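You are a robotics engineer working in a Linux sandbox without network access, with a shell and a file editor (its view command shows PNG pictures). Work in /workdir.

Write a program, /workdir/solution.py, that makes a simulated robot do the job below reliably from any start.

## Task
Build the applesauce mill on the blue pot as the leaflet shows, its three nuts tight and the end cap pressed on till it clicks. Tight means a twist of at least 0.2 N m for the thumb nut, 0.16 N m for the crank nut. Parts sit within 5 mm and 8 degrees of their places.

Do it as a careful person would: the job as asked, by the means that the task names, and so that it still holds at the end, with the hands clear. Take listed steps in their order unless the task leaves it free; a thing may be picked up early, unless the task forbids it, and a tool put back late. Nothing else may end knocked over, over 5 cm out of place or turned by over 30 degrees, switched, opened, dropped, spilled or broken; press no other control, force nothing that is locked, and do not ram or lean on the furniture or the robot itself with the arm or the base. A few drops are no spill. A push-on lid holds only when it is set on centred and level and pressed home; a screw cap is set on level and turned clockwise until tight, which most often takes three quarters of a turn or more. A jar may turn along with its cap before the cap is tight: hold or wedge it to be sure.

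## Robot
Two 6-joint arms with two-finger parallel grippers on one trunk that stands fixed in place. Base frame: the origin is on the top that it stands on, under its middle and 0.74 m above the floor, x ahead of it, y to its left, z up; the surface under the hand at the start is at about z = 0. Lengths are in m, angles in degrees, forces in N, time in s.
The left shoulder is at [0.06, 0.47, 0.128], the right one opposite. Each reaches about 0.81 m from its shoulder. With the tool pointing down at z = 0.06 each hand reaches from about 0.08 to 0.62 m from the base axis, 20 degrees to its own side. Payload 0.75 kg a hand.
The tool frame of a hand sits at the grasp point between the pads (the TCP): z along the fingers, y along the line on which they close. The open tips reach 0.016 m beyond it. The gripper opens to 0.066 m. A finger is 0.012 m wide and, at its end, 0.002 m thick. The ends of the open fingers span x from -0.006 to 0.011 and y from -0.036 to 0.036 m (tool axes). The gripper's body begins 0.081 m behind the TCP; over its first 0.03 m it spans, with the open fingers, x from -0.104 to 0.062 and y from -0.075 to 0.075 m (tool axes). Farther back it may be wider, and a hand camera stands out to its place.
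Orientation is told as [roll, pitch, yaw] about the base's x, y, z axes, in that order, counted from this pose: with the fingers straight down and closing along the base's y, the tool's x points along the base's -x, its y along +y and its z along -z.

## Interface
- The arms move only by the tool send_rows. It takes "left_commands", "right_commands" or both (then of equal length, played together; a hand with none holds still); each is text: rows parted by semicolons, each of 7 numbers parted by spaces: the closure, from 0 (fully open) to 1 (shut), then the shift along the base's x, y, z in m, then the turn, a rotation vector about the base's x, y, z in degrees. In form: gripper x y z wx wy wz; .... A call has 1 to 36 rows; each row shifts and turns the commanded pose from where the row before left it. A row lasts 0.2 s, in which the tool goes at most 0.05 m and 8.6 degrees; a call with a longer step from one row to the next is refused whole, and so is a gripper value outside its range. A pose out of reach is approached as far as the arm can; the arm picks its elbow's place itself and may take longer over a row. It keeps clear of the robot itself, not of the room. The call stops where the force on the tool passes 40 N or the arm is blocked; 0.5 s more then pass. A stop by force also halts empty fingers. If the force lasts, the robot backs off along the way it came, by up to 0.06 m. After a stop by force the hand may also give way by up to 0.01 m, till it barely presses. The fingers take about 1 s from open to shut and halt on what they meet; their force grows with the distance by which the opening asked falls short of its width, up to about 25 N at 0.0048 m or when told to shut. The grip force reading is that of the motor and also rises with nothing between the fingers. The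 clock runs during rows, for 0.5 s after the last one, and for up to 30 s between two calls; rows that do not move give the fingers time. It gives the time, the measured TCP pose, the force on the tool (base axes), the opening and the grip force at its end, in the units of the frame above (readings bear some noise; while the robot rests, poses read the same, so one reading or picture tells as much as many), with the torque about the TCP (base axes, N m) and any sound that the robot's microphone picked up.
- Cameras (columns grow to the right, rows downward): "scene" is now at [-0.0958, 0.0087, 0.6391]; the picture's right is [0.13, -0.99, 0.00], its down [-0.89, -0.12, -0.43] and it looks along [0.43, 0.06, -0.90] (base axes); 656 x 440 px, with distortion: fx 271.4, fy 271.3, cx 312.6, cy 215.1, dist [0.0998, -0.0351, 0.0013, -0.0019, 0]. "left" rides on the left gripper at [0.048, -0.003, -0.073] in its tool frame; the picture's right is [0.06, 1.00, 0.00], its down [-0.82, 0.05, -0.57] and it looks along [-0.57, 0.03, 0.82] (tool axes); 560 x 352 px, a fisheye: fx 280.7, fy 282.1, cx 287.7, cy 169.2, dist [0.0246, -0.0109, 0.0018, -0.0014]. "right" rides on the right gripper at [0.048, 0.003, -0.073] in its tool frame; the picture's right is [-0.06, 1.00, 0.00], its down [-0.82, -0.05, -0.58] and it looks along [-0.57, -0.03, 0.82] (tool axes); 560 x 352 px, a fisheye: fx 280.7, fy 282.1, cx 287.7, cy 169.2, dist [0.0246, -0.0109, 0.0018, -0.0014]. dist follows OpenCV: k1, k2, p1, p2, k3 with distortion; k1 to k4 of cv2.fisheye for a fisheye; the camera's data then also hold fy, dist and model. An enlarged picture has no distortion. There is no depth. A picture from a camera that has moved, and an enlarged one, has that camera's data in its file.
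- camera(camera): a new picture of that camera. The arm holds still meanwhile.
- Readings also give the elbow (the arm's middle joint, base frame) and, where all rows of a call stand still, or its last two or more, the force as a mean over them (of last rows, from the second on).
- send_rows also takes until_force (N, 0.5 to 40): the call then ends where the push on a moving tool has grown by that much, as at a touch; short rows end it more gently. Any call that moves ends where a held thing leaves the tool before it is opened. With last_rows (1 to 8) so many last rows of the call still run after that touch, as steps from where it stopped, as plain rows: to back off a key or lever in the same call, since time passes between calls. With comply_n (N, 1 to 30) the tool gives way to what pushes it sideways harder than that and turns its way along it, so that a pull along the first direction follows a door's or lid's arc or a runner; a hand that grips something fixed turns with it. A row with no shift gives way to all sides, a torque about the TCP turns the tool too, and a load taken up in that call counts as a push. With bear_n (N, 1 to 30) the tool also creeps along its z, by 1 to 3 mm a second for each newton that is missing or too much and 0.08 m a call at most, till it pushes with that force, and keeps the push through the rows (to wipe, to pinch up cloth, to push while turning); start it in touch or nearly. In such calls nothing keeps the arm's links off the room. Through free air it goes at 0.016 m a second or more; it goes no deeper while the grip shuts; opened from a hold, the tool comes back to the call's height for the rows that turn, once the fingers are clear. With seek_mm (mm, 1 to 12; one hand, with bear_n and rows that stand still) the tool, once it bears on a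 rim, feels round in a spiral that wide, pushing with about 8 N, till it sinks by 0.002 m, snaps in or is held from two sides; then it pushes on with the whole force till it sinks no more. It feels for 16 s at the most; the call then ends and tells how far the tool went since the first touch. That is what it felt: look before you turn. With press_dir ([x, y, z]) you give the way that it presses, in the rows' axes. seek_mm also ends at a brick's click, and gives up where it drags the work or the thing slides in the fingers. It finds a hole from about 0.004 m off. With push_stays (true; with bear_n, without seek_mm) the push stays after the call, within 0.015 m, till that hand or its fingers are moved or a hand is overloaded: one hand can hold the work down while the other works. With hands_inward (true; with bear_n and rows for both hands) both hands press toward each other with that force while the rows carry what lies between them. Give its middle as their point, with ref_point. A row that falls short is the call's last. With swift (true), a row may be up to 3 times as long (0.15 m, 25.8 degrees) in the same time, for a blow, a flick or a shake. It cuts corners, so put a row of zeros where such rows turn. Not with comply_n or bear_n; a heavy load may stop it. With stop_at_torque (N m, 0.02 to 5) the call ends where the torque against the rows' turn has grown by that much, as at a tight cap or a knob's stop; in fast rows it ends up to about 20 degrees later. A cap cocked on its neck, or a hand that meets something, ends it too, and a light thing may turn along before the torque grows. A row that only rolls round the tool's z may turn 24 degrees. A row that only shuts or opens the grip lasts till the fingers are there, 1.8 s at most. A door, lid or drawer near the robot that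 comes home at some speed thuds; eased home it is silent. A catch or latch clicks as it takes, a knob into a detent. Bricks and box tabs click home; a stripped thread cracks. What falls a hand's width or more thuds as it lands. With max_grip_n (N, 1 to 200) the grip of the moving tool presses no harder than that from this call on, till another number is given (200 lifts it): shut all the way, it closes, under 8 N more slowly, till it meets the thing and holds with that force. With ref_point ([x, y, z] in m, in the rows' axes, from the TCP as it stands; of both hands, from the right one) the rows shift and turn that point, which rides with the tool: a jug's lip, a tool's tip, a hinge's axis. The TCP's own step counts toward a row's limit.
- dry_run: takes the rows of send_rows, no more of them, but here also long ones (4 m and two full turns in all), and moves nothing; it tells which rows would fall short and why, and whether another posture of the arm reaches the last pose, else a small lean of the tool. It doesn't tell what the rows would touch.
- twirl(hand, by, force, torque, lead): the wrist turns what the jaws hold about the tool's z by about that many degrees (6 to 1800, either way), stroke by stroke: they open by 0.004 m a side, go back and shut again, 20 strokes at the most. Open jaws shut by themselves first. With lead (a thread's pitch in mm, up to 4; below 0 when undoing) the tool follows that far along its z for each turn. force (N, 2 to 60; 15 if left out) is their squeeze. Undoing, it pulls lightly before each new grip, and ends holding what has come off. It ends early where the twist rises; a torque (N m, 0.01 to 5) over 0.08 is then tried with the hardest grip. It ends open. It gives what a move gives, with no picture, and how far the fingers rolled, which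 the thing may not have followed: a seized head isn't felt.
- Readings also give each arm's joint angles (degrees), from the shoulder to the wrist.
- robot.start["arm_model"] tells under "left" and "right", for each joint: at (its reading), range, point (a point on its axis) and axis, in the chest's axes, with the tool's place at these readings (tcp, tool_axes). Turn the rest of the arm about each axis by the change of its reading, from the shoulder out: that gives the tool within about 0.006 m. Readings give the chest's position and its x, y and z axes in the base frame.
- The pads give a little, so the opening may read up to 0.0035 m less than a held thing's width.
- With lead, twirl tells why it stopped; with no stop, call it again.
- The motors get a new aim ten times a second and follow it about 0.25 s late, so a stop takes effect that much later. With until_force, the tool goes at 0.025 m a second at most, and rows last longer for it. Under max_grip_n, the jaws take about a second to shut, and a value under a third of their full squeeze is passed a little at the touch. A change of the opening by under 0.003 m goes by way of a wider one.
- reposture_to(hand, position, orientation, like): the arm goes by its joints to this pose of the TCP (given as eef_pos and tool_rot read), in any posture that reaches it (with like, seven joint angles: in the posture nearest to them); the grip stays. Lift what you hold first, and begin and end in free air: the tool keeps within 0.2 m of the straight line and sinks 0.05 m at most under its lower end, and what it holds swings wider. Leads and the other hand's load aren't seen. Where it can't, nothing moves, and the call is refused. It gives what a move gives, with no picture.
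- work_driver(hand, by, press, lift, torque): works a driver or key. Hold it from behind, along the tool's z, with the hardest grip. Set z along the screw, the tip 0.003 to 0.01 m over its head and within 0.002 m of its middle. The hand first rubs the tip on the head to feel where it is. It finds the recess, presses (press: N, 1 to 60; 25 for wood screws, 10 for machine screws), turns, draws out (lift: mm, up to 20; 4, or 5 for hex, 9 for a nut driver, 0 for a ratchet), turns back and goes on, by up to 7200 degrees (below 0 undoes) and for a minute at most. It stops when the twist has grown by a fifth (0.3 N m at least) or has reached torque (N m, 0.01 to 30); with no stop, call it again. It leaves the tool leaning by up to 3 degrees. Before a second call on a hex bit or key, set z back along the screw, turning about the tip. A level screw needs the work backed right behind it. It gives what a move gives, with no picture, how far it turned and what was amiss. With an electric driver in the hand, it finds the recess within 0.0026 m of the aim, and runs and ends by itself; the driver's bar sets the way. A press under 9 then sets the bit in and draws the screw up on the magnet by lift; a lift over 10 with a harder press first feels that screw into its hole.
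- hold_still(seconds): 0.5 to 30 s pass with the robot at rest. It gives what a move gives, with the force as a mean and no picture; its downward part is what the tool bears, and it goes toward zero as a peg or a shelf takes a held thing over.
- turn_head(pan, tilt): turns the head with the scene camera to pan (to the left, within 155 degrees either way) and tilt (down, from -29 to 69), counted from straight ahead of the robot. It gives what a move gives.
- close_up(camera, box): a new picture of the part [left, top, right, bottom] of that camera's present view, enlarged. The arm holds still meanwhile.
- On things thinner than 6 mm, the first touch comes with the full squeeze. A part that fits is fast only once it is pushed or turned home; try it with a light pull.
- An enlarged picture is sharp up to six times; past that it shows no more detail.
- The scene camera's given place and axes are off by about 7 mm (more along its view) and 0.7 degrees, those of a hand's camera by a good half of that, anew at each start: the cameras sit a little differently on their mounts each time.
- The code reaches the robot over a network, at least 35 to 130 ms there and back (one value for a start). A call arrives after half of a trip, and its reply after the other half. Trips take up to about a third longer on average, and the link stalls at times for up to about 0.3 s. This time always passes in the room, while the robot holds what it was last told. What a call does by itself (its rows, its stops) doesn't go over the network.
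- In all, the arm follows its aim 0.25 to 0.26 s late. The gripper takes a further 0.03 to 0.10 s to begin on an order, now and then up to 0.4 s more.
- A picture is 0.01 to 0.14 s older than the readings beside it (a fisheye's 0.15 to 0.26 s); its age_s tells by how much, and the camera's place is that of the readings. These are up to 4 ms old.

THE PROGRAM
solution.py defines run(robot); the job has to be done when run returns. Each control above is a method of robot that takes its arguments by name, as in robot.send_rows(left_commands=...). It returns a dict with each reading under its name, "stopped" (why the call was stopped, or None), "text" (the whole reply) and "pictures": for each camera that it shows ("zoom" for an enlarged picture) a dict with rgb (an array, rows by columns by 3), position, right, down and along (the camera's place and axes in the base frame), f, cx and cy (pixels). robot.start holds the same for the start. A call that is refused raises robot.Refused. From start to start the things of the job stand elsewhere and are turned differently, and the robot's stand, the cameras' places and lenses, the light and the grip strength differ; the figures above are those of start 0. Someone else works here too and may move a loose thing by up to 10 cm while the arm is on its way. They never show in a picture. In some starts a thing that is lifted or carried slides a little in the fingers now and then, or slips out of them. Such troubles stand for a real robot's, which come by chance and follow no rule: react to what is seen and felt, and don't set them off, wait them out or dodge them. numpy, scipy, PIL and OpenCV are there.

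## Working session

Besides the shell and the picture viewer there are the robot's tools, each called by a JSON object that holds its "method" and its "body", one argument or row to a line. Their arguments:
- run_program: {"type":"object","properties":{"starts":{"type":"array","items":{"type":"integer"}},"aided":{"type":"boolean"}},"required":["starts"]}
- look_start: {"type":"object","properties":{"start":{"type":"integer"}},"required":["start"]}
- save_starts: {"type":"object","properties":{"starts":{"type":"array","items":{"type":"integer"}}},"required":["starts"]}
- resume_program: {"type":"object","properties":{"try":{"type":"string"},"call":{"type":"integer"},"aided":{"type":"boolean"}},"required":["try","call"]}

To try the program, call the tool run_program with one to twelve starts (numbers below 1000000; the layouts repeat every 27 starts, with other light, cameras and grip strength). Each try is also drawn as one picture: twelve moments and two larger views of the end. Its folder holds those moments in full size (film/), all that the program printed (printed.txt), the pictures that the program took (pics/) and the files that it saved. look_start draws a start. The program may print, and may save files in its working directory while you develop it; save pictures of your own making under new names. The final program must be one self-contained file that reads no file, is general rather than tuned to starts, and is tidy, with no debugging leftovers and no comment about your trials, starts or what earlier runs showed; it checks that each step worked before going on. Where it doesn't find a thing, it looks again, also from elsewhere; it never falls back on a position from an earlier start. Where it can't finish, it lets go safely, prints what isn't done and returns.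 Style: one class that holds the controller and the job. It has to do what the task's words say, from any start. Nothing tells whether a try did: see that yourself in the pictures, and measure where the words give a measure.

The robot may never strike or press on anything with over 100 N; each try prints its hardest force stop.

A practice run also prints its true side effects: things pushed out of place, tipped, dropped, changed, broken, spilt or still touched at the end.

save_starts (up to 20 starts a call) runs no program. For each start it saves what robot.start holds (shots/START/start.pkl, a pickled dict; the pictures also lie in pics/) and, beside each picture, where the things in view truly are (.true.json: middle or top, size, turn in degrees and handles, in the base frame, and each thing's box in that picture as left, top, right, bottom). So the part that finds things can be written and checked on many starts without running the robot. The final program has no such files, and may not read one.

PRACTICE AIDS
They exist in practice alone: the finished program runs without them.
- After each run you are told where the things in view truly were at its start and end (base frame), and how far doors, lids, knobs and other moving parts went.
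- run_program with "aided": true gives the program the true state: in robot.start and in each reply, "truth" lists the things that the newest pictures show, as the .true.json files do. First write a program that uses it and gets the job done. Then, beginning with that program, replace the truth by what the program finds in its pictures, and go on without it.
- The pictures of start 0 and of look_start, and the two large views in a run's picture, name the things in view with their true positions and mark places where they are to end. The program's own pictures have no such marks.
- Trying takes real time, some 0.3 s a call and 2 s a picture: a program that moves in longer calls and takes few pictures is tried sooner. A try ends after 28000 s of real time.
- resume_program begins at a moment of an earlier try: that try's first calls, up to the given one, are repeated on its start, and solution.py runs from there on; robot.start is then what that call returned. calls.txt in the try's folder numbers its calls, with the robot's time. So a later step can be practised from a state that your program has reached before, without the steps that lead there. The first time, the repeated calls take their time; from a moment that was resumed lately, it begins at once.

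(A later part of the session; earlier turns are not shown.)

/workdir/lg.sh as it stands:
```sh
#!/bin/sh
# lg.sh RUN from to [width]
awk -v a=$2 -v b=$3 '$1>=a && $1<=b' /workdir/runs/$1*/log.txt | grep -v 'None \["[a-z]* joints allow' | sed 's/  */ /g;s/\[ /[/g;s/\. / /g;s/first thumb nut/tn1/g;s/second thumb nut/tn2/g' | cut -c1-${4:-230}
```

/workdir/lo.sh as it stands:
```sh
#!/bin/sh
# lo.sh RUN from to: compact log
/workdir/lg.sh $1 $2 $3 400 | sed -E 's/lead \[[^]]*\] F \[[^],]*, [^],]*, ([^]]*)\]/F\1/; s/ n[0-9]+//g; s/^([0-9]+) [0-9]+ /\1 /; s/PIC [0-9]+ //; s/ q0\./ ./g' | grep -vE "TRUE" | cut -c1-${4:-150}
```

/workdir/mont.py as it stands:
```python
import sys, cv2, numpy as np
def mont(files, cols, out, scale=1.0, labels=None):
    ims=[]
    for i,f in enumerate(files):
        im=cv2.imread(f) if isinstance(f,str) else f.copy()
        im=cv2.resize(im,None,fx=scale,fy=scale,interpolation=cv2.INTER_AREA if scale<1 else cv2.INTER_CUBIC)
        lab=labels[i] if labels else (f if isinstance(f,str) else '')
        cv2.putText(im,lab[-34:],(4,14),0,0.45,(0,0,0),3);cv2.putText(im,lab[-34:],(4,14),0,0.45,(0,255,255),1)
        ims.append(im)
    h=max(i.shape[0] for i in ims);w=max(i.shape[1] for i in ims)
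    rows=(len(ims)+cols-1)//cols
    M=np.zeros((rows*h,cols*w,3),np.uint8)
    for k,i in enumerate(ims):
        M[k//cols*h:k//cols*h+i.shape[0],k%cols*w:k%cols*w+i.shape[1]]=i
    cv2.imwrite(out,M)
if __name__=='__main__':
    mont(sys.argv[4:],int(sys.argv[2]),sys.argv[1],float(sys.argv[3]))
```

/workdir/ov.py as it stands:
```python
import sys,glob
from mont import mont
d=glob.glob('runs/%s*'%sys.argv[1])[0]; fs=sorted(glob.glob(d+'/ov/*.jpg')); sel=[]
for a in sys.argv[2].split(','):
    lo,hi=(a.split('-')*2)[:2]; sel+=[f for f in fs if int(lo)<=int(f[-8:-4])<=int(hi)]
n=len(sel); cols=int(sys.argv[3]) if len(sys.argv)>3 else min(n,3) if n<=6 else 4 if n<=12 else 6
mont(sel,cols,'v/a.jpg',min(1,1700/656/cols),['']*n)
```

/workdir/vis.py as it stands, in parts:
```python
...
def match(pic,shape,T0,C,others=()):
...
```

```bash
cd /workdir && ./lo.sh 038_start284 168 215 170; grep -n "TRUE spindle\|TRUE sieve" runs/038_start284/log.txt | head -4 | cut -c1-170
```

```text
168 mv l 22 err [1.3 -0.5 -0 ] F3.3 op 0.0339 off [-0.7 1.9 3.1 0.7 -1.7 -0.1]
170 scene bowl .61 s3.7; collar .67 s1.5; pot .76 s1.0; sieve .81 s2.1
170 off [-0.7 1.85 3.04 0.55 -1.84 -0.05]
170 SAVE before spindle wall 368
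170 PICK spindle right tilt 30
171 mv r 14 err [-0.5 -1.8 -1.9] F3.8 op 0.066
172 right holder .92 s1.5; cap .91 s2.0; spindle .61 s1.6
173 mv r 4 err [-1.4 0.7 -0.9] F4.1 op 0.0242
174 right spindle .62 s1.5
175 mv r 1 err [-0.9 1.6 0.2] F5.2 op 0.0242
176 mv r 5 err [0.2 -1.6 -0.2] F5.5 op 0.0242
177 mv r 1 err [-0.6 1 -1.3] F5.3 op 0.0242
178 mv r 1 err [-0.5 0.3 -1.7] F0.2 op 0.0242
180 mv r 4 err [0.1 0.6 -2.7] F-7.8 op 0.0088
181 right spindle .55 s0.9
182 mv r 1 err [-0.5 -0.4 0.6] F-7.5 op 0.0088
182 HELD spindle [-0.5 -0.33 -1.87 0.15 0.28 -0.38] 0.0088
182 SAVE held spindle wall 387
183 mv r 17 err [-1.4 -0.2 -0.2] F3.2 op 0.0088 off [-40.1 10.7 45.9 -0.3 0.2 0.1]
184 right bowl .47 s2.0; collar .51 s5.2; sieve .60 s2.6; pot .72 s3.7; spindle .47 s1.6
184 off [-39.94 11.44 45.67 -0.3 1.07 -0.52]
185 mv r 3 err [0.4 1.5 4.4] F0.7 op 0.0088 off [-19 7.2 36.7 0.2 -0.6 -0.1]
186 scene bowl! .40 s4.3; collar .46 s2.0; sieve .61 s3.7; pot .80 s2.8; spindle .53 s4.5
186 off [-17.39 8.78 36.79 0.85 -1.75 0.99]
187 right bowl .45 s2.4; collar! .06 s0.4; sieve .44 s0.9; spindle .53 s1.2
187 off [-16.29 8.63 36.65 0.69 -1.11 1.52]
187 LINE spindle 16
188 mv r 3 err [0.4 -0.1 2.7] F-4.2 op 0.0088 off [0.2 -0.2 28.7 0.1 0.1 0.2]
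189 mv r 1 err [1.6 0.3 -0.7] F3.6 op 0.0088 off [1.6 -0.4 22.3 0.2 -0.1 -0.3]
190 mv r 1 err [0.6 0.6 -1.4] F4.7 op 0.0088 off [1.6 -0.1 19.6 -0.1 -0.5 -0 ]
191 mv r 1 err [0.2 -0.1 0.5] F-2.2 op 0.0088 off [0.5 -0.5 20 -0.2 -0.3 0 ]
192 mv r 1 err [-0.9 -0.4 1 ] F-5.3 op 0.0088 off [-1.2 0.6 19.5 0.3 0.2 0.1]
193 mv r 1 err [-0.1 0.1 1.7] F8.7 op 0.0088 off [0.3 0.3 19.7 0.1 -0.2 0.2]
194 mv r 2 err [0.2 1 4.9] F9.4 op 0.0088 off [1.6 0.9 19.6 0.2 -0.5 0 ]
195 mv r 2 err [0.4 1.3 7 ] F13.7 op 0.0088 off [2.1 1.1 19.6 0.2 -0.6 0 ]
196 right bowl .48 s3.8; collar! .49 s6.1; sieve .48 s3.6; spindle* .57 s1.8
196 off [2.98 1.83 18.72 -0.25 0.15 3.38]
197 mv r 2 err [-0.2 -0.3 -0.7] F-6.3 op 0.0088 off [2.6 1.7 26 -0.3 0.2 3.4]
197 LINE spindle 18.7
198 mv r 1 err [-0.6 -1.1 -4.2] F2.9 op 0.0088 off [-2 -1.3 24.5 -0.6 0.6 0.1]
199 mv r 1 err [-0.9 0.6 -1 ] F1.6 op 0.0088 off [-0.3 1.3 24.8 0.2 -0.1 -0.1]
200 mv r 1 err [0.3 -0.5 1.1] F3.3 op 0.0088 off [0.1 -0.5 24.9 0.1 -0.1 -0.1]
201 mv r 2 err [-0.1 -1 1.3] F2.7 op 0.0088 off [-0.7 -0.9 21.1 -0.1 0 0.2]
202 mv r 2 err [0.1 -0.4 1.7] F4.9 op 0.0088 off [-0.1 -0.4 15.9 -0 -0 0.2]
203 mv r 2 err [-0.3 -0.7 -1 ] F3.6 op 0.0088 off [-0.8 -0.4 5.9 -0.1 0.1 0.2]
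204 mv r 2 err [0.6 0.6 5.2] F4.3 op 0.0088 off [2 0.5 2.3 0.3 -0.8 0.1]
205 mv r 2 err [0.5 0.6 5.3] F4.9 op 0.0088 off [1.8 0.5 2.4 0.2 -0.7 0.1]
206 right bowl .47 s3.6; collar! .41 s5.5; sieve .61 s4.3; spindle* .59 s1.9
206 off [-1.8 -0.26 4.53 -0.16 1.75 3.87]
207 mv r 2 err [-0.3 -0.9 1.8] F-5.7 op 0.0088 off [-2.7 -0.9 14.4 -0.2 1.9 3.8]
207 LINE spindle 4.5
208 mv r 1 err [0.3 -1.1 -1.2] F1.4 op 0.0088 off [-1.1 -1 13.3 0 0.5 0.1]
209 mv r 1 err [-0.7 -0.5 1.3] F-0.7 op 0.0088 off [-0.8 -0.4 12.8 -0.3 -0 0.1]
210 mv r 1 err [-0.4 -0.1 -0.7] F3.7 op 0.0088 off [-0.2 0.1 8.8 -0.1 -0.1 -0.1]
211 mv r 2 err [-0.6 0.4 0.5] F5.2 op 0.0088 off [0.3 0.8 4.3 0.1 -0.4 -0 ]
212 mv r 2 err [0.6 2.2 6.9] F13.2 op 0.0088 off [3.5 2.2 4.4 0.6 -1.2 -0.4]
213 right bowl .50 s3.5; collar! .23 s2.0; sieve .66 s5.8; spindle .49 s2.7
213 off [2.99 1.25 4.77 0.32 -0.23 -0.52]
214 mv r 2 err [-0.1 0.3 -1.3] F-4.4 op 0.0088 off [3.4 1.8 11.5 0.5 -0.4 -0.6]
214 LINE spindle 4.8
215 mv r 1 err [1.1 1.3 -1.2] F-1.8 op 0.0088 off [1.9 0.4 13.6 0 -0.1 -0.1]
216:170 234 TRUE sieve [0.352, 0.078, 0.093] yaw -40.0 tilt 3 [0.079, 0.106] | est [352.7  79.6  78. ] yaw 35.1 tilt 0.3
531:413 496 TRUE sieve [0.35, 0.075, 0.092] yaw -51.0 tilt 2 [0.079, 0.106] | est [348.5  79.8  78.1] yaw 35.4 tilt 0.3
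532:413 496 TRUE spindle [0.347, 0.072, 0.142] yaw -10.0 tilt 5 [0.087, 0.197] | est [348.5  79.8  84.1] yaw 79.9 tilt 3.9
602:474 598 TRUE sieve [0.351, 0.073, 0.089] yaw -54.0 tilt 0 [0.078, 0.1] | est [350.2  74.5  78.1] yaw 35.4 tilt 0.3
```

```bash
cd /workdir && ./lo.sh 038_start284 150 168 170; for n in collar bowl sieve spindle paddle spring washer bar bush crank grip; do echo -n "$n: "; for d in runs/038*; do awk -v n="$n" '$3=="LINE"{c=($4==n && NF==5)} c&&$3=="off"{gsub(/[\[\]]/," ");v[++k]=$6} $3=="TRUE"&&c{printf "%.1f/%.1f/%.1f ",v[k-2],v[k-1],v[k];exit}' $d/log.txt; done; echo; done
```

```text
150 left sieve .74 s0.7
150 HELD sieve [-0.24 0 -0.57 0.01 -0.08 -0.07] 0.0189
150 SAVE held sieve wall 326
151 mv l 20 err [-0.2 -0.8 6.2] F3.7 op 0.0189 off [-0.5 -0.8 46.2 -0.7 -0.2 0.1]
152 left bowl .68 s4.2; sieve .75 s1.3
152 off [1.46 -0.82 47.02 -1.15 1.13 -0.19]
153 mv l 3 err [-0.1 1 -0.8] F2.5 op 0.0189 off [0.6 0.9 25.2 0.1 -0.2 0.2]
154 scene bowl .62 s3.0; collar .79 s2.2; pot .75 s3.7; sieve .78 s3.1
154 off [1.43 1.3 25.84 0 -0.05 0.38]
155 left bowl .97 s3.1; sieve .78 s1.0
155 off [0.96 1.35 25.61 0.31 0.29 0.27]
155 LINE sieve 10
156 mv l 1 err [0.4 1.3 -2.8] F2.0 op 0.0189 off [0.9 1 17.1 0.5 0.1 0 ]
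157 mv l 1 err [-0.9 0.2 -1.1] F-0.1 op 0.0189 off [-0.6 0.9 15.9 0.4 -0 0.1]
158 mv l 1 err [-0.8 0.6 -4.4] F1.0 op 0.0189 off [-0.4 1 10.6 0.2 -0.1 -0.1]
159 mv l 1 err [-0.3 0.4 -2.5] F-6.2 op 0.0189 off [-0.1 0.6 11.1 0.1 -0.1 0 ]
160 mv l 2 err [-0.4 1 1.1] F1.7 op 0.0189 off [0.2 1.1 7.2 0 0.1 -0.1]
161 mv l 2 err [-0.5 0.8 1.9] F6.2 op 0.0189 off [0.1 0.9 2 -0.3 0.1 -0.2]
162 mv l 2 err [-0.4 0.4 4.6] F5.9 op 0.0189 off [0 0.5 1.6 -0.3 0.1 -0.1]
163 left sieve .71 s1.9
163 off [0.48 0.3 2.14 0.81 -1.63 -0.1 ]
166 mv l 5 err [-0.6 -0.2 -2.1] F-5.9 op 0.0339 off [-0.1 0.1 2.1 0.7 -1.6 -0.1]
167 left bowl .67 s1.8; sieve .70 s3.5
167 off [-0.73 1.85 3.06 0.69 -1.65 -0.06]
168 mv l 22 err [1.3 -0.5 -0 ] F3.3 op 0.0339 off [-0.7 1.9 3.1 0.7 -1.7 -0.1]
collar: 0.3/0.2/-0.2 -0.2/-0.9/-1.5 0.7/1.1/1.1 -0.2/-1.0/-0.9 0.4/-0.6/-1.2 2.2/1.8/2.2 0.0/-0.0/-0.2 -0.3/-0.1/-0.4 -0.4/-2.0/-1.9 1.1/1.8/1.6 0.3/0.1/-0.2 0.3/-0.2/-0.4 
bowl: 0.1/-1.1/-0.9 -0.8/-1.6/-1.2 0.4/-1.1/-0.7 0.7/0.2/-0.2 0.0/-1.3/-1.3 2.4/-1.6/1.6 1.4/-0.3/-0.8 0.8/-0.6/-0.7 -0.4/-1.1/-1.1 -0.3/-1.0/-0.9 1.3/0.6/-0.0 0.2/-1.0/-0.8 
sieve: 0.6/2.7/0.8 1.9/2.7/2.6 0.9/1.0/0.9 0.7/0.6/0.7 1.0/0.2/0.3 2.1/3.1/3.0 0.7/1.9/0.7 0.9/1.3/1.2 0.9/2.7/0.4 1.4/2.3/0.7 0.5/2.3/1.2 0.8/2.6/0.8 
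spindle: 0.9/0.5/-0.1 -0.6/0.3/1.0 1.6/0.3/1.3 -0.0/0.1/-0.1 -0.9/0.2/0.3 3.3/-1.6/1.6 1.1/1.8/1.1 0.6/0.1/-0.8 2.4/-0.1/-0.0 -0.5/0.8/0.1 0.3/1.2/1.0 0.9/0.6/0.8 
paddle: 0.2/1.0/-0.3 1.4/0.7/0.2 -0.1/0.8/-0.4 0.8/0.8/0.1 0.2/2.0/5.3 0.8/-0.3/-0.0 0.8/2.1/1.4 -0.5/2.1/5.1 1.3/2.0/2.8 0.7/1.7/1.1 -0.1/0.4/-0.1 0.3/1.7/0.2 
spring: 1.5/1.0/0.2 0.5/0.6/0.6 2.7/0.4/0.2 2.1/1.1/0.8 0.4/1.1/3.2 1.8/0.4/-0.0 0.8/1.4/-0.1 -0.1/0.5/0.3 -0.1/1.1/-1.2 1.0/0.6/0.3 -0.8/0.6/0.2 1.2/0.6/0.2 
washer: 0.5/0.6/0.2 1.8/0.6/0.3 0.0/0.9/0.6 0.5/0.5/0.5 0.4/1.9/1.2 -0.2/0.6/0.3 1.0/1.5/1.2 0.3/-0.0/0.0 -0.7/0.3/0.3 0.3/0.6/0.3 0.8/0.4/0.2 0.4/1.0/0.6 
bar: -0.0/-2.1/0.4 0.1/0.1/-0.0 -0.3/-0.1/0.0 -1.1/-1.8/1.1 -0.1/0.4/-0.2 -0.1/0.2/0.2 0.7/-0.3/-0.1 -0.6/-0.0/-0.2 -0.4/0.6/0.2 -0.2/-0.5/-0.3 -0.2/-0.2/-0.2 -0.2/0.1/-0.0 
bush: -0.5/2.5/1.7 2.3/0.8/-0.1 1.5/1.2/0.5 3.0/1.1/0.2 1.6/0.7/1.0 0.9/1.6/1.1 -1.3/-0.7/-1.1 0.6/1.0/-0.3 -0.5/-0.4/-1.1 -0.3/0.3/-0.4 0.0/0.6/-0.0 
crank: 1.0/2.0/1.8 0.2/0.8/0.5 0.8/1.7/0.9 -0.4/1.4/1.2 -0.3/1.9/1.7 0.1/1.5/2.7 0.8/1.8/1.3 -0.6/2.3/1.8 0.8/0.6/0.6 -1.6/0.8/1.5 -0.8/0.4/0.5 
grip: 1.6/2.3/0.9 2.4/1.3/0.9 2.9/-0.3/1.1 2.1/2.2/1.5 2.1/2.2/2.8 2.0/2.3/1.5 2.1/3.0/2.2 1.8/1.3/0.9 1.8/1.3/1.1 1.1/2.1/0.9 1.7/2.7/1.0 
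```

```bash
cd /workdir && for n in sieve paddle bowl; do for d in runs/038*; do echo -n "${d: -3} $n: "; grep "TRUE $n" $d/log.txt | head -6 | sed -E 's/.*tilt ([0-9]+) \[0\.0?([0-9]+), .*/\1deg z\2;/' | tr '\n' ' '; echo; done; done; python3 ov.py 038_start284 155,163,167,170,196,213 3
```

```text
271 sieve: 0deg z78; 0deg z78; 0deg z78; 0deg z78; 0deg z78; 0deg z78; 
275 sieve: 0deg z78; 0deg z78; 0deg z78; 0deg z78; 0deg z78; 0deg z78; 
281 sieve: 0deg z78; 0deg z78; 0deg z78; 0deg z78; 0deg z78; 0deg z78; 
282 sieve: 0deg z78; 0deg z78; 0deg z78; 0deg z78; 0deg z78; 0deg z78; 
283 sieve: 0deg z78; 0deg z78; 0deg z78; 0deg z78; 0deg z78; 0deg z78; 
284 sieve: 3deg z79; 2deg z79; 0deg z78; 0deg z78; 0deg z78; 0deg z78; 
285 sieve: 0deg z78; 0deg z78; 0deg z78; 0deg z78; 0deg z78; 0deg z78; 
286 sieve: 0deg z78; 0deg z78; 0deg z78; 0deg z78; 0deg z78; 0deg z78; 
287 sieve: 0deg z78; 0deg z78; 0deg z78; 0deg z78; 0deg z78; 0deg z78; 
288 sieve: 0deg z78; 0deg z78; 0deg z78; 0deg z78; 0deg z78; 0deg z78; 
289 sieve: 0deg z78; 0deg z78; 0deg z78; 0deg z78; 0deg z78; 0deg z78; 
290 sieve: 0deg z78; 0deg z78; 0deg z78; 0deg z78; 0deg z78; 0deg z78; 
271 paddle: 0deg z82; 0deg z82; 0deg z82; 0deg z82; 0deg z82; 0deg z82; 
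275 paddle: 0deg z82; 0deg z82; 0deg z82; 0deg z82; 0deg z82; 0deg z82; 
281 paddle: 0deg z82; 0deg z82; 0deg z82; 0deg z82; 0deg z82; 0deg z82; 
282 paddle: 0deg z82; 0deg z82; 0deg z82; 0deg z82; 0deg z82; 0deg z82; 
283 paddle: 0deg z82; 0deg z82; 0deg z82; 0deg z82; 0deg z82; 0deg z82; 
284 paddle: 0deg z82; 0deg z82; 0deg z82; 0deg z82; 0deg z82; 0deg z82; 
285 paddle: 0deg z82; 0deg z82; 0deg z82; 0deg z82; 0deg z82; 0deg z82; 
286 paddle: 0deg z82; 0deg z82; 0deg z82; 0deg z82; 0deg z82; 0deg z82; 
287 paddle: 0deg z82; 0deg z82; 0deg z82; 0deg z82; 0deg z82; 0deg z82; 
288 paddle: 0deg z82; 0deg z82; 0deg z82; 0deg z82; 0deg z82; 0deg z82; 
289 paddle: 0deg z82; 0deg z82; 0deg z82; 0deg z82; 0deg z82; 0deg z82; 
290 paddle: 0deg z82; 0deg z82; 0deg z82; 0deg z82; 0deg z82; 0deg z82; 
271 bowl: 0deg z74; 0deg z74; 0deg z74; 0deg z74; 0deg z74; 0deg z74; 
275 bowl: 0deg z74; 0deg z74; 0deg z74; 0deg z74; 0deg z74; 0deg z74; 
281 bowl: 0deg z74; 0deg z74; 0deg z74; 0deg z74; 0deg z74; 0deg z74; 
282 bowl: 0deg z74; 0deg z74; 0deg z74; 0deg z74; 0deg z74; 0deg z74; 
283 bowl: 0deg z74; 0deg z74; 0deg z74; 0deg z74; 0deg z74; 0deg z74; 
284 bowl: 3deg z72; 3deg z72; 2deg z72; 0deg z74; 0deg z74; 0deg z74; 
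285 bowl: 0deg z74; 0deg z74; 0deg z74; 0deg z74; 0deg z74; 0deg z74; 
286 bowl: 0deg z74; 0deg z74; 0deg z74; 0deg z74; 0deg z74; 0deg z74; 
287 bowl: 0deg z74; 0deg z74; 0deg z74; 0deg z74; 0deg z74; 0deg z74; 
288 bowl: 0deg z74; 0deg z74; 0deg z74; 0deg z74; 0deg z74; 0deg z74; 
289 bowl: 0deg z74; 0deg z74; 0deg z74; 0deg z74; 0deg z74; 0deg z74; 
290 bowl: 0deg z74; 0deg z74; 0deg z74; 0deg z74; 0deg z74; 0deg z74; 
```

View /workdir/v/a.jpg

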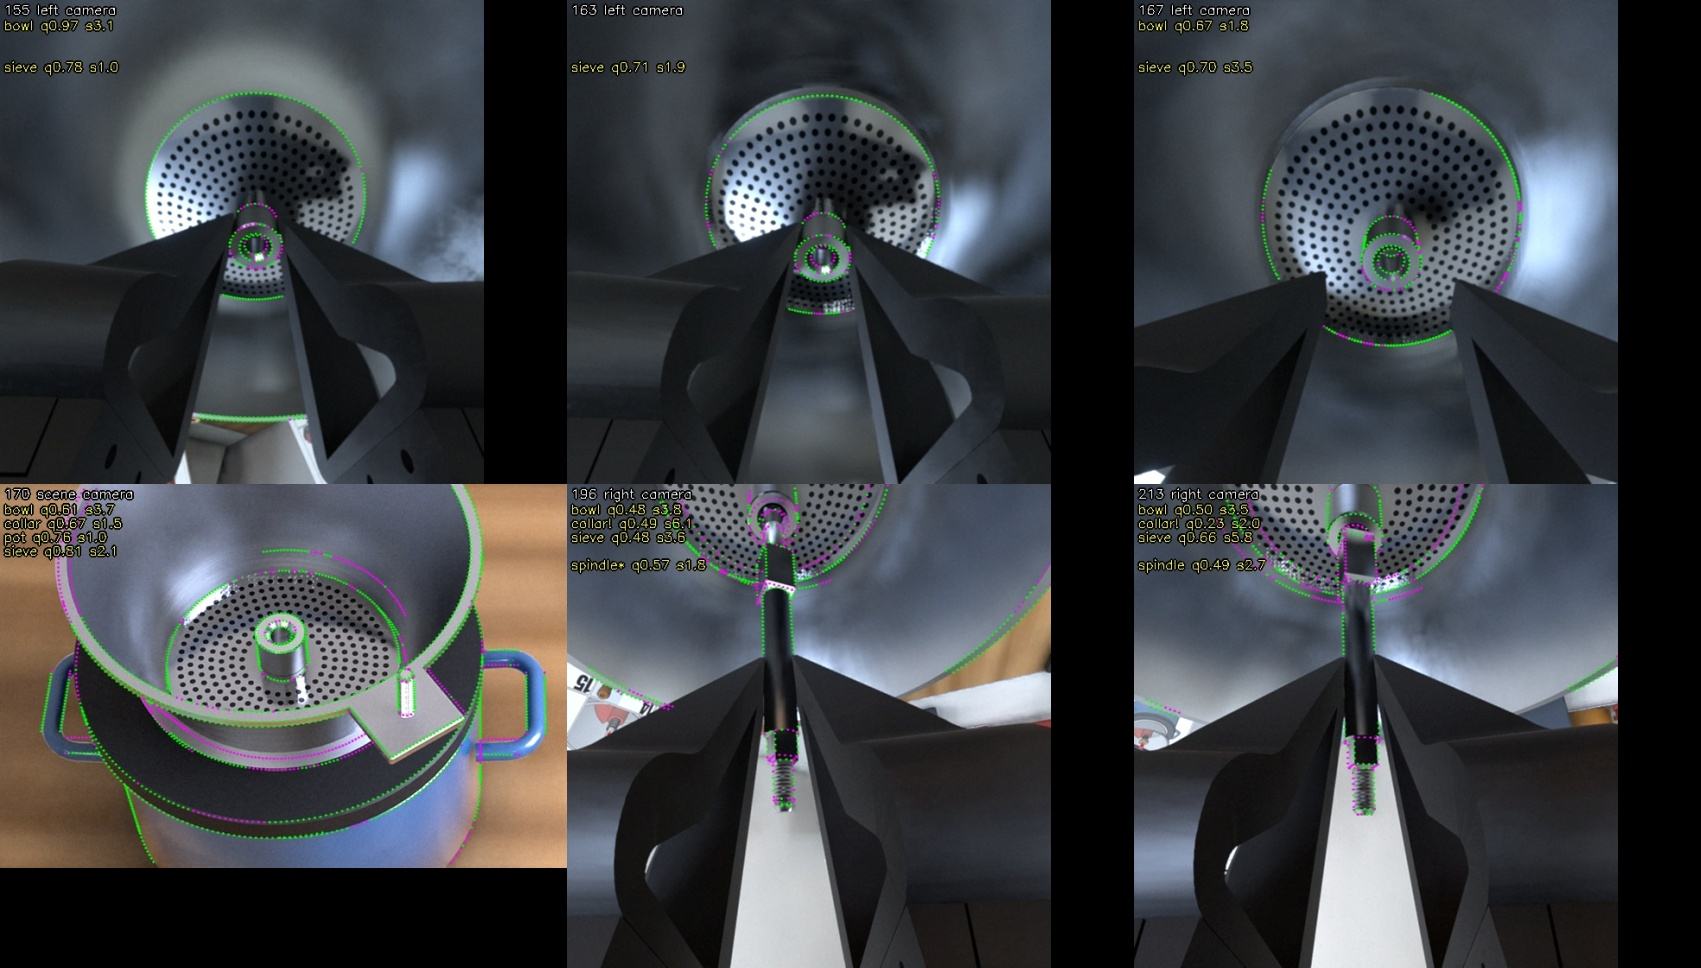

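```bash
cd /workdir && for d in runs/038*; do echo -n "${d: -3}: "; grep "TRUE collar" $d/log.txt | head -5 | sed -E 's/.*tilt ([0-9]+) \[0\.0?([0-9]+), .*/\1deg z\2;/' | tr '\n' ' '; echo; done; ./lo.sh 038_start284 76 104 170; grep "TRUE" runs/038_start284/log.txt | head -5 | cut -c1-150
```

```text
271: 0deg z74; 0deg z74; 0deg z74; 0deg z74; 0deg z74; 
275: 0deg z74; 0deg z74; 0deg z74; 0deg z74; 0deg z74; 
281: 0deg z74; 0deg z74; 0deg z74; 0deg z74; 0deg z74; 
282: 0deg z74; 0deg z74; 0deg z74; 0deg z74; 0deg z74; 
283: 0deg z74; 0deg z74; 0deg z74; 0deg z74; 0deg z74; 
284: 3deg z73; 3deg z73; 3deg z73; 2deg z73; 0deg z74; 
285: 0deg z74; 0deg z74; 0deg z74; 0deg z74; 0deg z74; 
286: 0deg z74; 0deg z74; 0deg z74; 0deg z74; 0deg z74; 
287: 0deg z74; 0deg z74; 0deg z74; 0deg z74; 0deg z74; 
288: 0deg z74; 0deg z74; 0deg z74; 0deg z74; 0deg z74; 
289: 0deg z74; 0deg z74; 0deg z74; 0deg z74; 0deg z74; 
290: 0deg z74; 0deg z74; 0deg z74; 0deg z74; 0deg z74; 
76 mv r 1 err [0.7 0.7 0.5] F-3.7 op 0.0277 off [1 -0.8 12.1 -0.2 -0.5 -0.1]
77 mv r 1 err [0.4 0.7 2 ] F-5.4 op 0.0277 off [0.9 -0.4 12.1 -0.1 -0.5 -0.1]
78 mv r 1 err [0.3 0.5 4.4] F3.0 op 0.0277 off [0.6 -0.4 13.4 -0.1 -0.4 -0.1]
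79 mv r 1 err [-0.7 -0.7 0.7] F2.9 op 0.0277 off [-0.7 0.8 8.6 0.2 0.1 0.3]
80 mv r 1 err [0.2 1.1 0.8] F-4.0 op 0.0277 off [1.2 0.4 8.7 0.1 0.1 0.3]
81 mv r 2 err [0.7 0.9 0.7] F-1.2 op 0.0279 off [0.8 -0.9 4.5 -0.2 -0 -0.3]
82 mv r 2 err [0.6 1.4 5.8] F4.4 op 0.0277 off [1.5 -0.8 4 -0.3 -0.6 -0.4]
83 right pot .73 s3.5; collar .77 s1.5
83 off [2.71 -0.75 2.16 -0.02 -0.87 -0.62]
86 mv r 4 err [1.4 1.8 1.3] F-5.8 op 0.0429 off [4.1 -2.1 11.5 -0.2 -2 -0.6]
87 right pot .89 s1.8; collar .85 s2.7
87 off [6.29 -1.46 1.75 0.06 -1.99 -0.63]
88 mv r 22 err [1.9 0.1 1.6] F5.1 op 0.0429 off [6.3 -1.5 1.7 0.1 -2 -0.6]
90 scene pot .80 s2.4; collar .88 s4.0
90 off [6.2 -1.31 2.2 -0.49 -2.37 -0.62]
90 PICK crank right tilt 15
91 mv r 18 err [0.4 0.2 4.7] F4.6 op 0.0658
92 right bar .92 s2.3; crank .76 s1.2
93 mv r 5 err [-1.2 -1.8 -1.2] F2.9 op 0.0297
94 REFIND crank [-0 0 -0.] 1.2s
94 right crank .70 s1.0
95 mv r 1 err [-3.1 -2.2 -4.2] F3.5 op 0.0297
96 mv r 1 err [-1.1 -1.8 -4.2] F-0.2 op 0.0297
97 mv r 1 err [-0.7 -0.3 -0.4] F1.3 op 0.0297
98 mv r 1 err [1.8 1.6 0.7] F2.1 op 0.0297
99 mv r 1 err [1.5 1.3 0.6] F-2.2 op 0.0297
101 mv r 4 err [2.5 1.1 -3.4] F-5.9 op 0.015
102 REFIND crank [0 -0 -0.] 1.4s
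102 right crank .54 s1.0
102 HELD crank [2.1 -0.11 0.49 0.06 -0.65 -0.36] 0.015
103 mv r 20 err [-1.6 2.3 1.8] F3.3 op 0.015
104 REFIND crank [0 0 -0.] 1.2s
104 right crank .50 s0.9
90 108 TRUE pot [0.348, 0.075, 0.04] yaw -90.0 tilt 0 [0.0, 0.08] | est [351.   72.5   0.4] yaw 90.6 tilt 0.2
90 108 TRUE collar [0.35, 0.08, 0.087] yaw -15.0 tilt 3 [0.073, 0.1] | est [353.6  78.1  73.9] yaw 75.0 tilt 0.2
141 191 TRUE pot [0.348, 0.075, 0.04] yaw -90.0 tilt 0 [0.0, 0.08] | est [348.7  78.    0.5] yaw 90.2 tilt 0.2
141 191 TRUE collar [0.35, 0.079, 0.087] yaw -15.0 tilt 3 [0.073, 0.1] | est [351.  80.  74.] yaw 74.6 tilt 0.2
141 191 TRUE bowl [0.351, 0.077, 0.128] yaw -145.0 tilt 3 [0.072, 0.184] | est [352.5  80.3  74. ] yaw -144.3 tilt 0.2
```

```bash
cd /workdir && cat > os_.py <<'EOF'
import sys,glob,re,numpy as np,collections
R=collections.defaultdict(list)
for d in sorted(glob.glob('/workdir/runs/%s*'%sys.argv[1])):
    n=None
    for l in open(d+'/log.txt'):
        w=l.split(None,3)
        if len(w)<4 or not l[0].isdigit(): continue
        if w[2]=='LINE': n=w[3].rsplit(' ',1)[0]
        if w[2]=='off': o=np.array(w[3].strip('[]\n').split(),float)
        if w[2]=='TRUE' and n: R[n].append('%.1f/%.1f/%.0f'%(np.hypot(*o[:2]),o[2],np.hypot(*o[3:5]))); n=None
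for n,v in R.items(): print(n[:10],*v)
EOF
python3 os_.py 038; for d in runs/038*; do echo -n "${d: -3}: "; grep "TRUE pot" $d/log.txt | sed -E 's/.*\] yaw ([-0-9.]+) tilt.*yaw ([-0-9.]+) .*/\1 \2/' | awk '{e=($2-$1+450)%180-90; printf "%.0f ",e}'; echo -n " | bar "; grep "TRUE bar" $d/log.txt | sed -E 's/.*\] yaw ([-0-9.]+) tilt.*yaw ([-0-9.]+) .*/\1 \2/' | awk '{e=($2-$1+450)%180-90; printf "%.0f(%.0f) ",$1,e}'; echo; done
```

```text
collar 1.1/-0.2/0 0.8/-1.5/0 1.4/1.1/0 1.5/-0.9/0 0.9/-1.2/0 6.3/2.2/2 0.6/-0.2/0 1.8/-0.4/0 1.5/-1.9/0 0.6/1.6/0 1.5/-0.2/0 1.2/-0.4/0
bowl 1.2/-0.9/0 0.7/-1.2/0 1.3/-0.7/0 1.2/-0.2/0 1.3/-1.3/0 1.5/1.6/2 1.3/-0.8/0 1.5/-0.7/0 1.4/-1.1/0 1.3/-0.9/0 1.6/-0.0/0 0.5/-0.8/0
sieve 1.5/0.8/0 2.0/2.6/0 1.6/0.9/0 0.4/0.7/0 1.3/0.3/0 2.0/3.0/2 1.0/0.7/0 1.1/1.2/0 0.5/0.4/0 0.2/0.7/0 1.6/1.2/0 0.2/0.8/0
spindle 0.9/-0.1/0 0.9/1.0/0 0.5/1.3/0 0.3/-0.1/1 0.1/0.3/0 3.1/1.6/4 0.9/1.1/0 0.1/-0.8/1 0.3/-0.0/3 0.6/0.1/0 0.7/1.0/0 0.6/0.8/0
paddle 0.9/-0.3/2 0.5/0.2/0 0.9/-0.4/0 1.3/0.1/1 3.9/5.3/1 0.9/-0.0/0 1.0/1.4/1 5.4/5.1/1 3.4/2.8/2 1.9/1.1/2 0.1/-0.1/0 1.1/0.2/0
spring 0.3/0.2/1 1.4/0.6/1 1.0/0.2/1 0.8/0.8/4 1.3/3.2/0 1.1/-0.0/1 0.9/-0.1/0 0.4/0.3/0 1.1/-1.2/1 0.9/0.3/1 0.7/0.2/0 0.5/0.2/1
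washer 2.0/0.2/1 1.4/0.3/1 1.0/0.6/1 0.7/0.5/1 0.5/1.2/1 1.0/0.3/1 0.8/1.2/1 0.3/0.0/1 0.7/0.3/1 0.5/0.3/1 1.1/0.2/1 1.9/0.6/1
bar 1.0/0.4/0 0.5/-0.0/0 0.9/0.0/1 0.7/1.1/1 0.5/-0.2/1 0.5/0.2/1 0.7/-0.1/1 1.2/-0.2/1 1.1/0.2/1 0.2/-0.3/0 1.0/-0.2/1 0.8/-0.0/0
first thum 0.7/5.4/1 0.7/5.6/1 1.4/5.0/0 0.8/5.7/1 0.7/4.8/1 0.2/5.1/1 1.1/4.7/1 0.5/5.4/1 0.6/5.7/1 0.9/6.5/2 0.2/6.3/2 0.6/5.3/1
second thu 0.9/5.1/1 0.4/5.7/0 0.8/5.6/1 0.5/5.3/0 0.3/5.8/1 0.7/5.6/1 0.5/5.2/1 0.7/5.9/1 0.9/5.3/1 1.1/5.1/0 0.4/5.6/0
bush 1.5/1.7/0 0.6/-0.1/0 0.5/0.5/0 0.4/0.2/0 1.2/1.0/0 1.1/1.1/0 0.5/-1.1/1 0.4/-0.3/1 0.6/-1.1/0 0.8/-0.4/0 0.7/-0.0/0
crank 0.1/1.8/10 0.3/0.5/8 0.7/0.9/9 0.8/1.2/9 0.7/1.7/9 1.1/2.7/10 0.4/1.3/10 0.5/1.8/9 0.4/0.6/9 0.7/1.5/9 0.5/0.5/8
crank nut 1.5/7.4/2 0.4/6.9/1 1.9/7.5/1 1.5/5.0/2 1.5/7.1/2 1.2/7.9/1 1.1/6.6/1 0.7/6.1/1 1.3/6.4/2 1.3/7.7/2 1.5/8.4/1
grip 1.3/0.9/1 0.1/0.9/1 0.1/1.1/0 1.0/1.5/0 1.3/2.8/1 0.5/1.5/1 1.1/2.2/1 0.5/0.9/0 0.1/1.1/1 1.5/0.9/1 1.8/1.0/1
cap 4.5/-0.3/5 5.6/-2.2/6 6.5/-0.8/9 1.9/-0.5/1 3.7/0.6/6 4.0/-0.2/5 0.6/1.0/2 3.8/1.2/6 2.5/0.7/4 0.8/1.1/1 6.0/3.5/4
271: -1 -0 0 -0 -0 -0 -0 -0 -0 -0 -0 2 1 1 1 1 0 1 1  | bar 35(1) 35(0) 38(1) 38(-0) 32(1) 93(1) 93(1) 93(0) 91(2) 91(1) 91(0) 91(0) 
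275: -1 -0 -0 -1 -1 -1 -1 -0 -0 -1 -1 0 -0 -0 -0 -0 1 1 1  | bar 32(-0) 32(0) 30(-0) 29(-0) 29(-0) 99(-1) 99(-1) 99(-1) 94(4) 94(0) 94(-0) 94(-0) 
281: -5 -5 -5 -5 -4 -4 -3 -1 -2 -2 -1 -0 -0 -0 -0 -0 1 1 1  | bar 42(-0) 41(1) 38(0) 38(-0) 33(-0) 90(0) 90(0) 90(-0) 86(4) 86(0) 86(0) 86(0) 
282: 1 2 2 1 1 1 1 1 1 1 1 0 1 1 1 1 1 0 0  | bar -153(1) -154(1) -158(-0) -158(-0) -163(1) -88(1) -88(1) -88(1) -87(0) -87(1) -87(1) -87(1) 
283: -1 -0 -0 -0 -0 -0 -0 -1 -1 -4 -5 -6 -6 -6 -6 -6 -6 -6 -6  | bar -153(1) -153(1) -176(0) -177(1) -179(1) -95(1) -95(0) -95(1) -96(0) -96(0) -96(0) -96(0) 
284: 1 0 -0 -0 0 -0 -0 -0 -0 2 1 1 1 1 1 1 2 2 2  | bar -144(-0) -144(0) -148(-0) -148(-0) -152(8) -88(0) -88(1) -88(0) -92(3) -92(-0) -92(0) -92(0) 
285: -1 -2 -1 -1 -0 -0 -0 -0 -0 -1 -1 -0 1 1 1 1 -1 -1 -1  | bar 46(-1) 45(-1) 44(-1) 42(-0) 33(-0) -19(-1) -19(-1) -19(-1) -20(-1) -19(-1) -19(-1) -19(-1) 
286: 1 1 1 1 1 1 1 1 1 2  | bar -154(0) -156(0) -155(1) 
287: 0 -0 -0 0 -0 0 0 0 -0 -0 -1 -1 0 0 0 0 0 1 1  | bar 33(1) 33(-0) 34(0) 34(1) 26(1) 85(0) 85(0) 85(0) 84(0) 85(-0) 85(-0) 85(-0) 
288: 2 2 1 1 1 0 1 0 -0 -0 -0 -0 -0 -0 -0 -1 1 1 1  | bar 43(0) 43(0) 45(0) 44(0) 36(8) 90(0) 90(-0) 90(0) 86(2) 86(0) 86(0) 86(0) 
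289: -0 -0 -0 -0 -0 -0 -0 -0 -0 -2 -2 -2 -1 -0 -0 -1 0 0 0  | bar 39(0) 40(0) 34(-0) 34(-0) 28(-0) 87(0) 87(0) 87(0) 85(2) 85(-1) 85(-1) 85(-1) 
290: 0 0 0 -0 -0 -0 -0 -0 -0 -0 -0 -0 -0 -0 -0 -0 1 1 1  | bar 38(0) 38(0) 37(0) 37(0) 28(1) 91(0) 91(1) 91(0) 91(-0) 91(0) 91(0) 91(0) 
```

```bash
cd /workdir && cat > cy.py <<'EOF'
import sys,glob,re,numpy as np
w9=lambda a:(a+45)%90-45
for d in sorted(glob.glob('/workdir/runs/%s*'%sys.argv[1])):
    Y={};out=[]
    for l in open(d+'/log.txt'):
        m=re.match(r'\d+ \d+ TRUE (\w+) \[.*?\] yaw (\S+) tilt (\d+)',l)
        if m:
            Y[m[1]]=float(m[2])
            if m[1]=='crank': out.append('c%+.0f/t%s p%+.0f'%(w9(Y['crank']-Y['spindle']),m[3],w9(Y['paddle']-Y['spindle'])))
            if m[1] in('cap','grip'): out.append('%s t%s'%(m[1],m[3]))
        m=re.match(r'\d+ \d+ REVOLVE crank (\S+) (\S+)',l)
        if m: out.append('[R%+d]'%((int(m[2])-int(m[1])+180)%360-180))
    print(d[-3:],' '.join(out))
EOF
python3 cy.py 038; grep -n "REVOLVE crank" runs/038_start282/log.txt; a=$(grep "REVOLVE crank" runs/038_start282/log.txt | sed -n 2p | cut -d' ' -f1); ./lo.sh 038_start282 $((a-22)) $((a+20)) 150
```

```text
271 c+0/t11 p-1 c+0/t10 p-1 [R+135] c+9/t3 p-3 [R+153] c+8/t4 p-5 grip t4 c+7/t4 p-5 grip t4 cap t4 c+7/t4 p-5 grip t4 cap t4 [R-5]
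275 c+1/t9 p+0 c+0/t9 p+0 [R+13] c+9/t3 p-1 [R+157] c+4/t3 p-2 grip t3 c+4/t3 p-2 grip t3 cap t3 c+4/t3 p-2 grip t3 cap t3 [R-1]
281 c+0/t10 p+0 c+0/t10 p+0 [R-131] c+8/t3 p-4 [R+159] c-1/t4 p-1 grip t4 c-1/t4 p+1 grip t4 cap t4 c-1/t4 p+1 grip t4 cap t4 [R+0]
282 c-1/t10 p-2 c+0/t9 p-2 [R+101] c+8/t2 p-4 [R+142] c+8/t4 p-4 grip t4 c+7/t4 p-3 grip t4 cap t4 c+7/t4 p-3 grip t4 cap t4 [R+1]
283 c+0/t10 p+0 c+0/t10 p+0 [R-71] c+9/t4 p-2 [R+134] c+7/t3 p-4 grip t3 c+7/t3 p-1 grip t3 cap t3 c+7/t3 p-1 grip t3 cap t3 [R+4]
284 c+0/t11 p+0 c+0/t9 p+0 [R+72] c+9/t3 p+1 [R+158] c+7/t4 p-3 grip t4 c+7/t4 p-1 grip t4 cap t4 c+7/t4 p-1 grip t4 cap t4 [R-1]
285 c+0/t10 p-1 c+0/t10 p-1 [R-146] c+8/t3 p-4 [R-122] c+0/t4 p-1 grip t4 c+0/t4 p+2 grip t4 cap t4 c+0/t4 p+2 grip t4 cap t4 [R+7]
286 
287 c+1/t9 p-1 c+0/t8 p-2 [R+120] c+8/t3 p-3 [R+145] c-1/t4 p-1 grip t4 c-1/t4 p+0 grip t4 cap t4 c-1/t4 p+0 grip t4 cap t4 [R+1]
288 c+0/t10 p-1 c+0/t9 p-1 [R-87] c+8/t3 p-5 [R+160] c+2/t4 p-1 grip t4 c+2/t4 p+2 grip t4 cap t4 c+2/t4 p+2 grip t4 cap t4 [R+2]
289 c+0/t11 p+0 c+0/t12 p+0 [R+56] c+8/t3 p-4 [R+156] c+2/t4 p-2 grip t4 c+2/t4 p+0 grip t4 cap t4 c+2/t4 p+0 grip t4 cap t4 [R+0]
290 c+0/t9 p+3 c+1/t9 p+2 [R+37] c+8/t4 p-2 [R+167] c+8/t3 p-4 grip t3 c+2/t3 p-1 grip t3 cap t3 c+2/t3 p-1 grip t3 cap t3 [R+4]
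951:884 1146 REVOLVE crank -146 315
1065:1011 1337 REVOLVE crank -49 93
1221:1107 1507 REVOLVE crank 93 94
989 roll 13 to -74 T 0.06 lead [0 0 -0.2 0 0.1 0.4] 0.0249
990 roll 11 to -63 T 0.06 lead [-0 0 -0.1 0.1 0 0.4] 0.0249
991 roll 12 to -51 T 0.10 lead [-0 0 0 0 -0.2 0.7] 0.0249
992 roll 9 to -42 T 0.18 lead [-0 0 -0 -0.1 -0 0.8] 0.0249
993 roll 5 to -37 T 0.23 lead [-0.1 0.1 -0.1 0.1 -0 1 ] 0.0249
994 roll 2 to -35 T 0.23 lead [-0.1 0.1 -0.1 0 -0 0.9] 0.0249
995 roll 2 to -32 T 0.26 lead [-0.1 0 -0.1 -0 0 1.1] 0.0249
996 roll 0 to -32 T 0.24 lead [-0.1 0 -0.1 -0 0 0.8] 0.0249
997 roll 0 to -32 T 0.25 lead [-0.1 0 -0.1 -0 0.1 0.8] 0.0249
998 roll 0 to -32 T 0.21 lead [-0.1 0.1 -0.2 -0 0.1 0.8] 0.0249
999 roll 2 to -30 T 0.25 lead [-0.1 0.1 -0.2 0 0.1 1 ] 0.0249
1000 roll 2 to -27 T 0.32 lead [-0.1 0 -0.2 0 0 1.2] 0.0249
1001 roll 0 to -27 T 0.27 lead [-0.1 0 -0.2 0 0 1.1] 0.0249
1002 roll 0 to -27 T 0.25 lead [-0.1 0 -0.2 0 0 1.1] 0.0249
1003 roll 0 to -27 T 0.28 lead [-0.1 0 -0.2 0 0 1 ] 0.0249
1006 mv l 4 err [-0.5 -0.2 -1.7] F-6.5 op 0.042
1007 left bar .76 s0.7; bowl .87 s1.3; paddle .84 s3.9; crank .52 s2.1; bush .69 s2.9; crank nut .55 s1.4
1008 mv l 22 err [1.9 2 -0 ] F5.0 op 0.042
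1011 mv r 6 err [-0.2 1.1 3.4] F1.1 op 0.0399
1011 DONE tight crank nut
1011 SAVE revolve crank wall 2344
1011 REVOLVE crank -49 93
1012 mv r 16 err [1.4 -0.1 0.7] F2.5 op 0.0399
1014 mv l 22 err [-0.4 1.4 2.1] F-7.1 op 0.042
1015 left bar .91 s2.0; bowl .82 s2.2; paddle .83 s1.4; crank .70 s1.8; bush .58 s3.4; tn1 .81 s1.4; crank nut* .60 s0.6
1016 mv l 3 err [1 -0.5 0.8] F5.9 op 0.042
1017 mv l 2 err [-0.5 -0.7 -1.9] F3.1 op 0.042
1018 left bar .75 s0.4; bowl .73 s0.8; paddle .83 s2.2; crank .67 s1.3; bush .85 s1.6; tn1 .78 s1.4; crank nut .58 s2.3
1019 mv l 1 err [-0.1 -0.5 -0.4] F3.0 op 0.042
1021 roll -142 to -157 T -0.03 lead [-0 0.3 -0.4 -0 0.3 -0.2] 0.0267
1024 mv l 4 err [-0.5 0.5 1.1] F-6.3 op 0.0417
1025 left bar .87 s1.4; bowl .85 s2.6; paddle .78 s3.5; bush .64 s1.2; crank nut .49 s2.0; tn2! .39 s1.0; crank .73 s0.6
1025 SAVE before grip wall 2401
1025 PICK grip right tilt 0
1026 mv l 23 err [1 -0.4 1.2] F5.0 op 0.0417
1028 mv r 21 err [1.6 -0.7 0.3] F5.4 op 0.066
1029 right grip .81 s2.3
1030 mv r 4 err [-0.7 -0.5 -0.3] F5.1 op 0.0408
1031 right grip .74 s0.9
```

```bash
cd /workdir && cat > tq.py <<'EOF'
import sys,glob,re,numpy as np
for d in sorted(glob.glob('/workdir/runs/%s*'%sys.argv[1])):
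    out=[];R=None
    for l in open(d+'/log.txt'):
        if 'SAVE tighten' in l: R=[]
        m=re.match(r'\d+ \d+ +roll (\S+) to \S+ T (\S+) lead \[(.*)\]',l)
        if m and R is not None: R.append((float(m[1]),float(m[2]),float(m[3].split()[-1])))
        if 'DONE tight' in l:
            R=np.array(R); slow=R[(R[:,0]>0)&(R[:,0]<16)]; fast=R[R[:,0]>100]; cum=np.cumsum(slow[::-1,0])[::-1]-slow[:,0]; s=slow[cum>35]
            out.append('fast %.3f slow %.3f(%2d,sd%.3f) end %.2f l%.1f'%(np.median([.05,*fast[:,1]]),s[:,1].mean() if len(s) else 0,len(s),s[:,1].std() if len(s) else 0,R[-3:,1].mean(),R[-3:,2].mean())); R=None
    print(d[-3:],' | '.join(out))
EOF
python3 tq.py 038
```

```text
271 fast 0.045 slow 0.045(13,sd0.019) end 0.38 l1.7 | fast 0.035 slow 0.051(14,sd0.029) end 0.33 l1.1 | fast 0.045 slow 0.095(23,sd0.024) end 0.27 l1.3
275 fast 0.040 slow 0.059(16,sd0.039) end 0.33 l1.6 | fast 0.045 slow 0.046(14,sd0.021) end 0.33 l1.4 | fast 0.040 slow 0.129(31,sd0.035) end 0.27 l1.3
281 fast 0.055 slow 0.075(17,sd0.075) end 0.39 l1.2 | fast 0.050 slow 0.061(14,sd0.023) end 0.35 l1.5 | fast 0.030 slow 0.072(22,sd0.023) end 0.26 l1.3
282 fast 0.045 slow 0.046(14,sd0.020) end 0.37 l1.5 | fast 0.035 slow 0.044(13,sd0.025) end 0.32 l1.3 | fast 0.035 slow 0.047(19,sd0.019) end 0.27 l1.1
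283 fast 0.035 slow 0.179(41,sd0.116) end 0.34 l1.1 | fast 0.055 slow 0.052(16,sd0.034) end 0.34 l0.9 | fast 0.045 slow 0.070(22,sd0.040) end 0.31 l0.9
284 fast 0.040 slow 0.046(14,sd0.024) end 0.31 l1.4 | fast 0.035 slow 0.000( 0,sd0.000) end -0.02 l-0.1 | fast 0.040 slow 0.000( 0,sd0.000) end 0.02 l-0.1 | fast 0.050 slow 0.039(20,sd0.028) end 0.35 l1.6 | fast 0.045 slow 0.155(36,sd0.033) end 0.28 l1.3
285 fast 0.050 slow 0.055(14,sd0.018) end 0.32 l1.4 | fast 0.050 slow 0.069(16,sd0.052) end 0.35 l1.7 | fast 0.040 slow 0.095(24,sd0.026) end 0.26 l1.1
286 fast 0.020 slow 0.050(14,sd0.022) end 0.32 l1.3
287 fast 0.050 slow 0.057(15,sd0.041) end 0.33 l1.7 | fast 0.040 slow 0.059(14,sd0.018) end 0.35 l1.6 | fast 0.030 slow 0.068(20,sd0.033) end 0.28 l1.3
288 fast 0.050 slow 0.052(13,sd0.017) end 0.37 l1.1 | fast 0.040 slow 0.047(14,sd0.020) end 0.33 l1.3 | fast 0.035 slow 0.048(18,sd0.015) end 0.26 l1.8
289 fast 0.045 slow 0.142(26,sd0.135) end 0.33 l1.5 | fast 0.050 slow 0.069(16,sd0.049) end 0.33 l1.3 | fast 0.030 slow 0.087(23,sd0.029) end 0.25 l0.8
290 fast 0.045 slow 0.059(14,sd0.018) end 0.33 l1.3 | fast 0.035 slow 0.082(66,sd0.086) end 0.31 l1.3 | fast 0.050 slow 0.043(20,sd0.021) end 0.27 l1.5
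```

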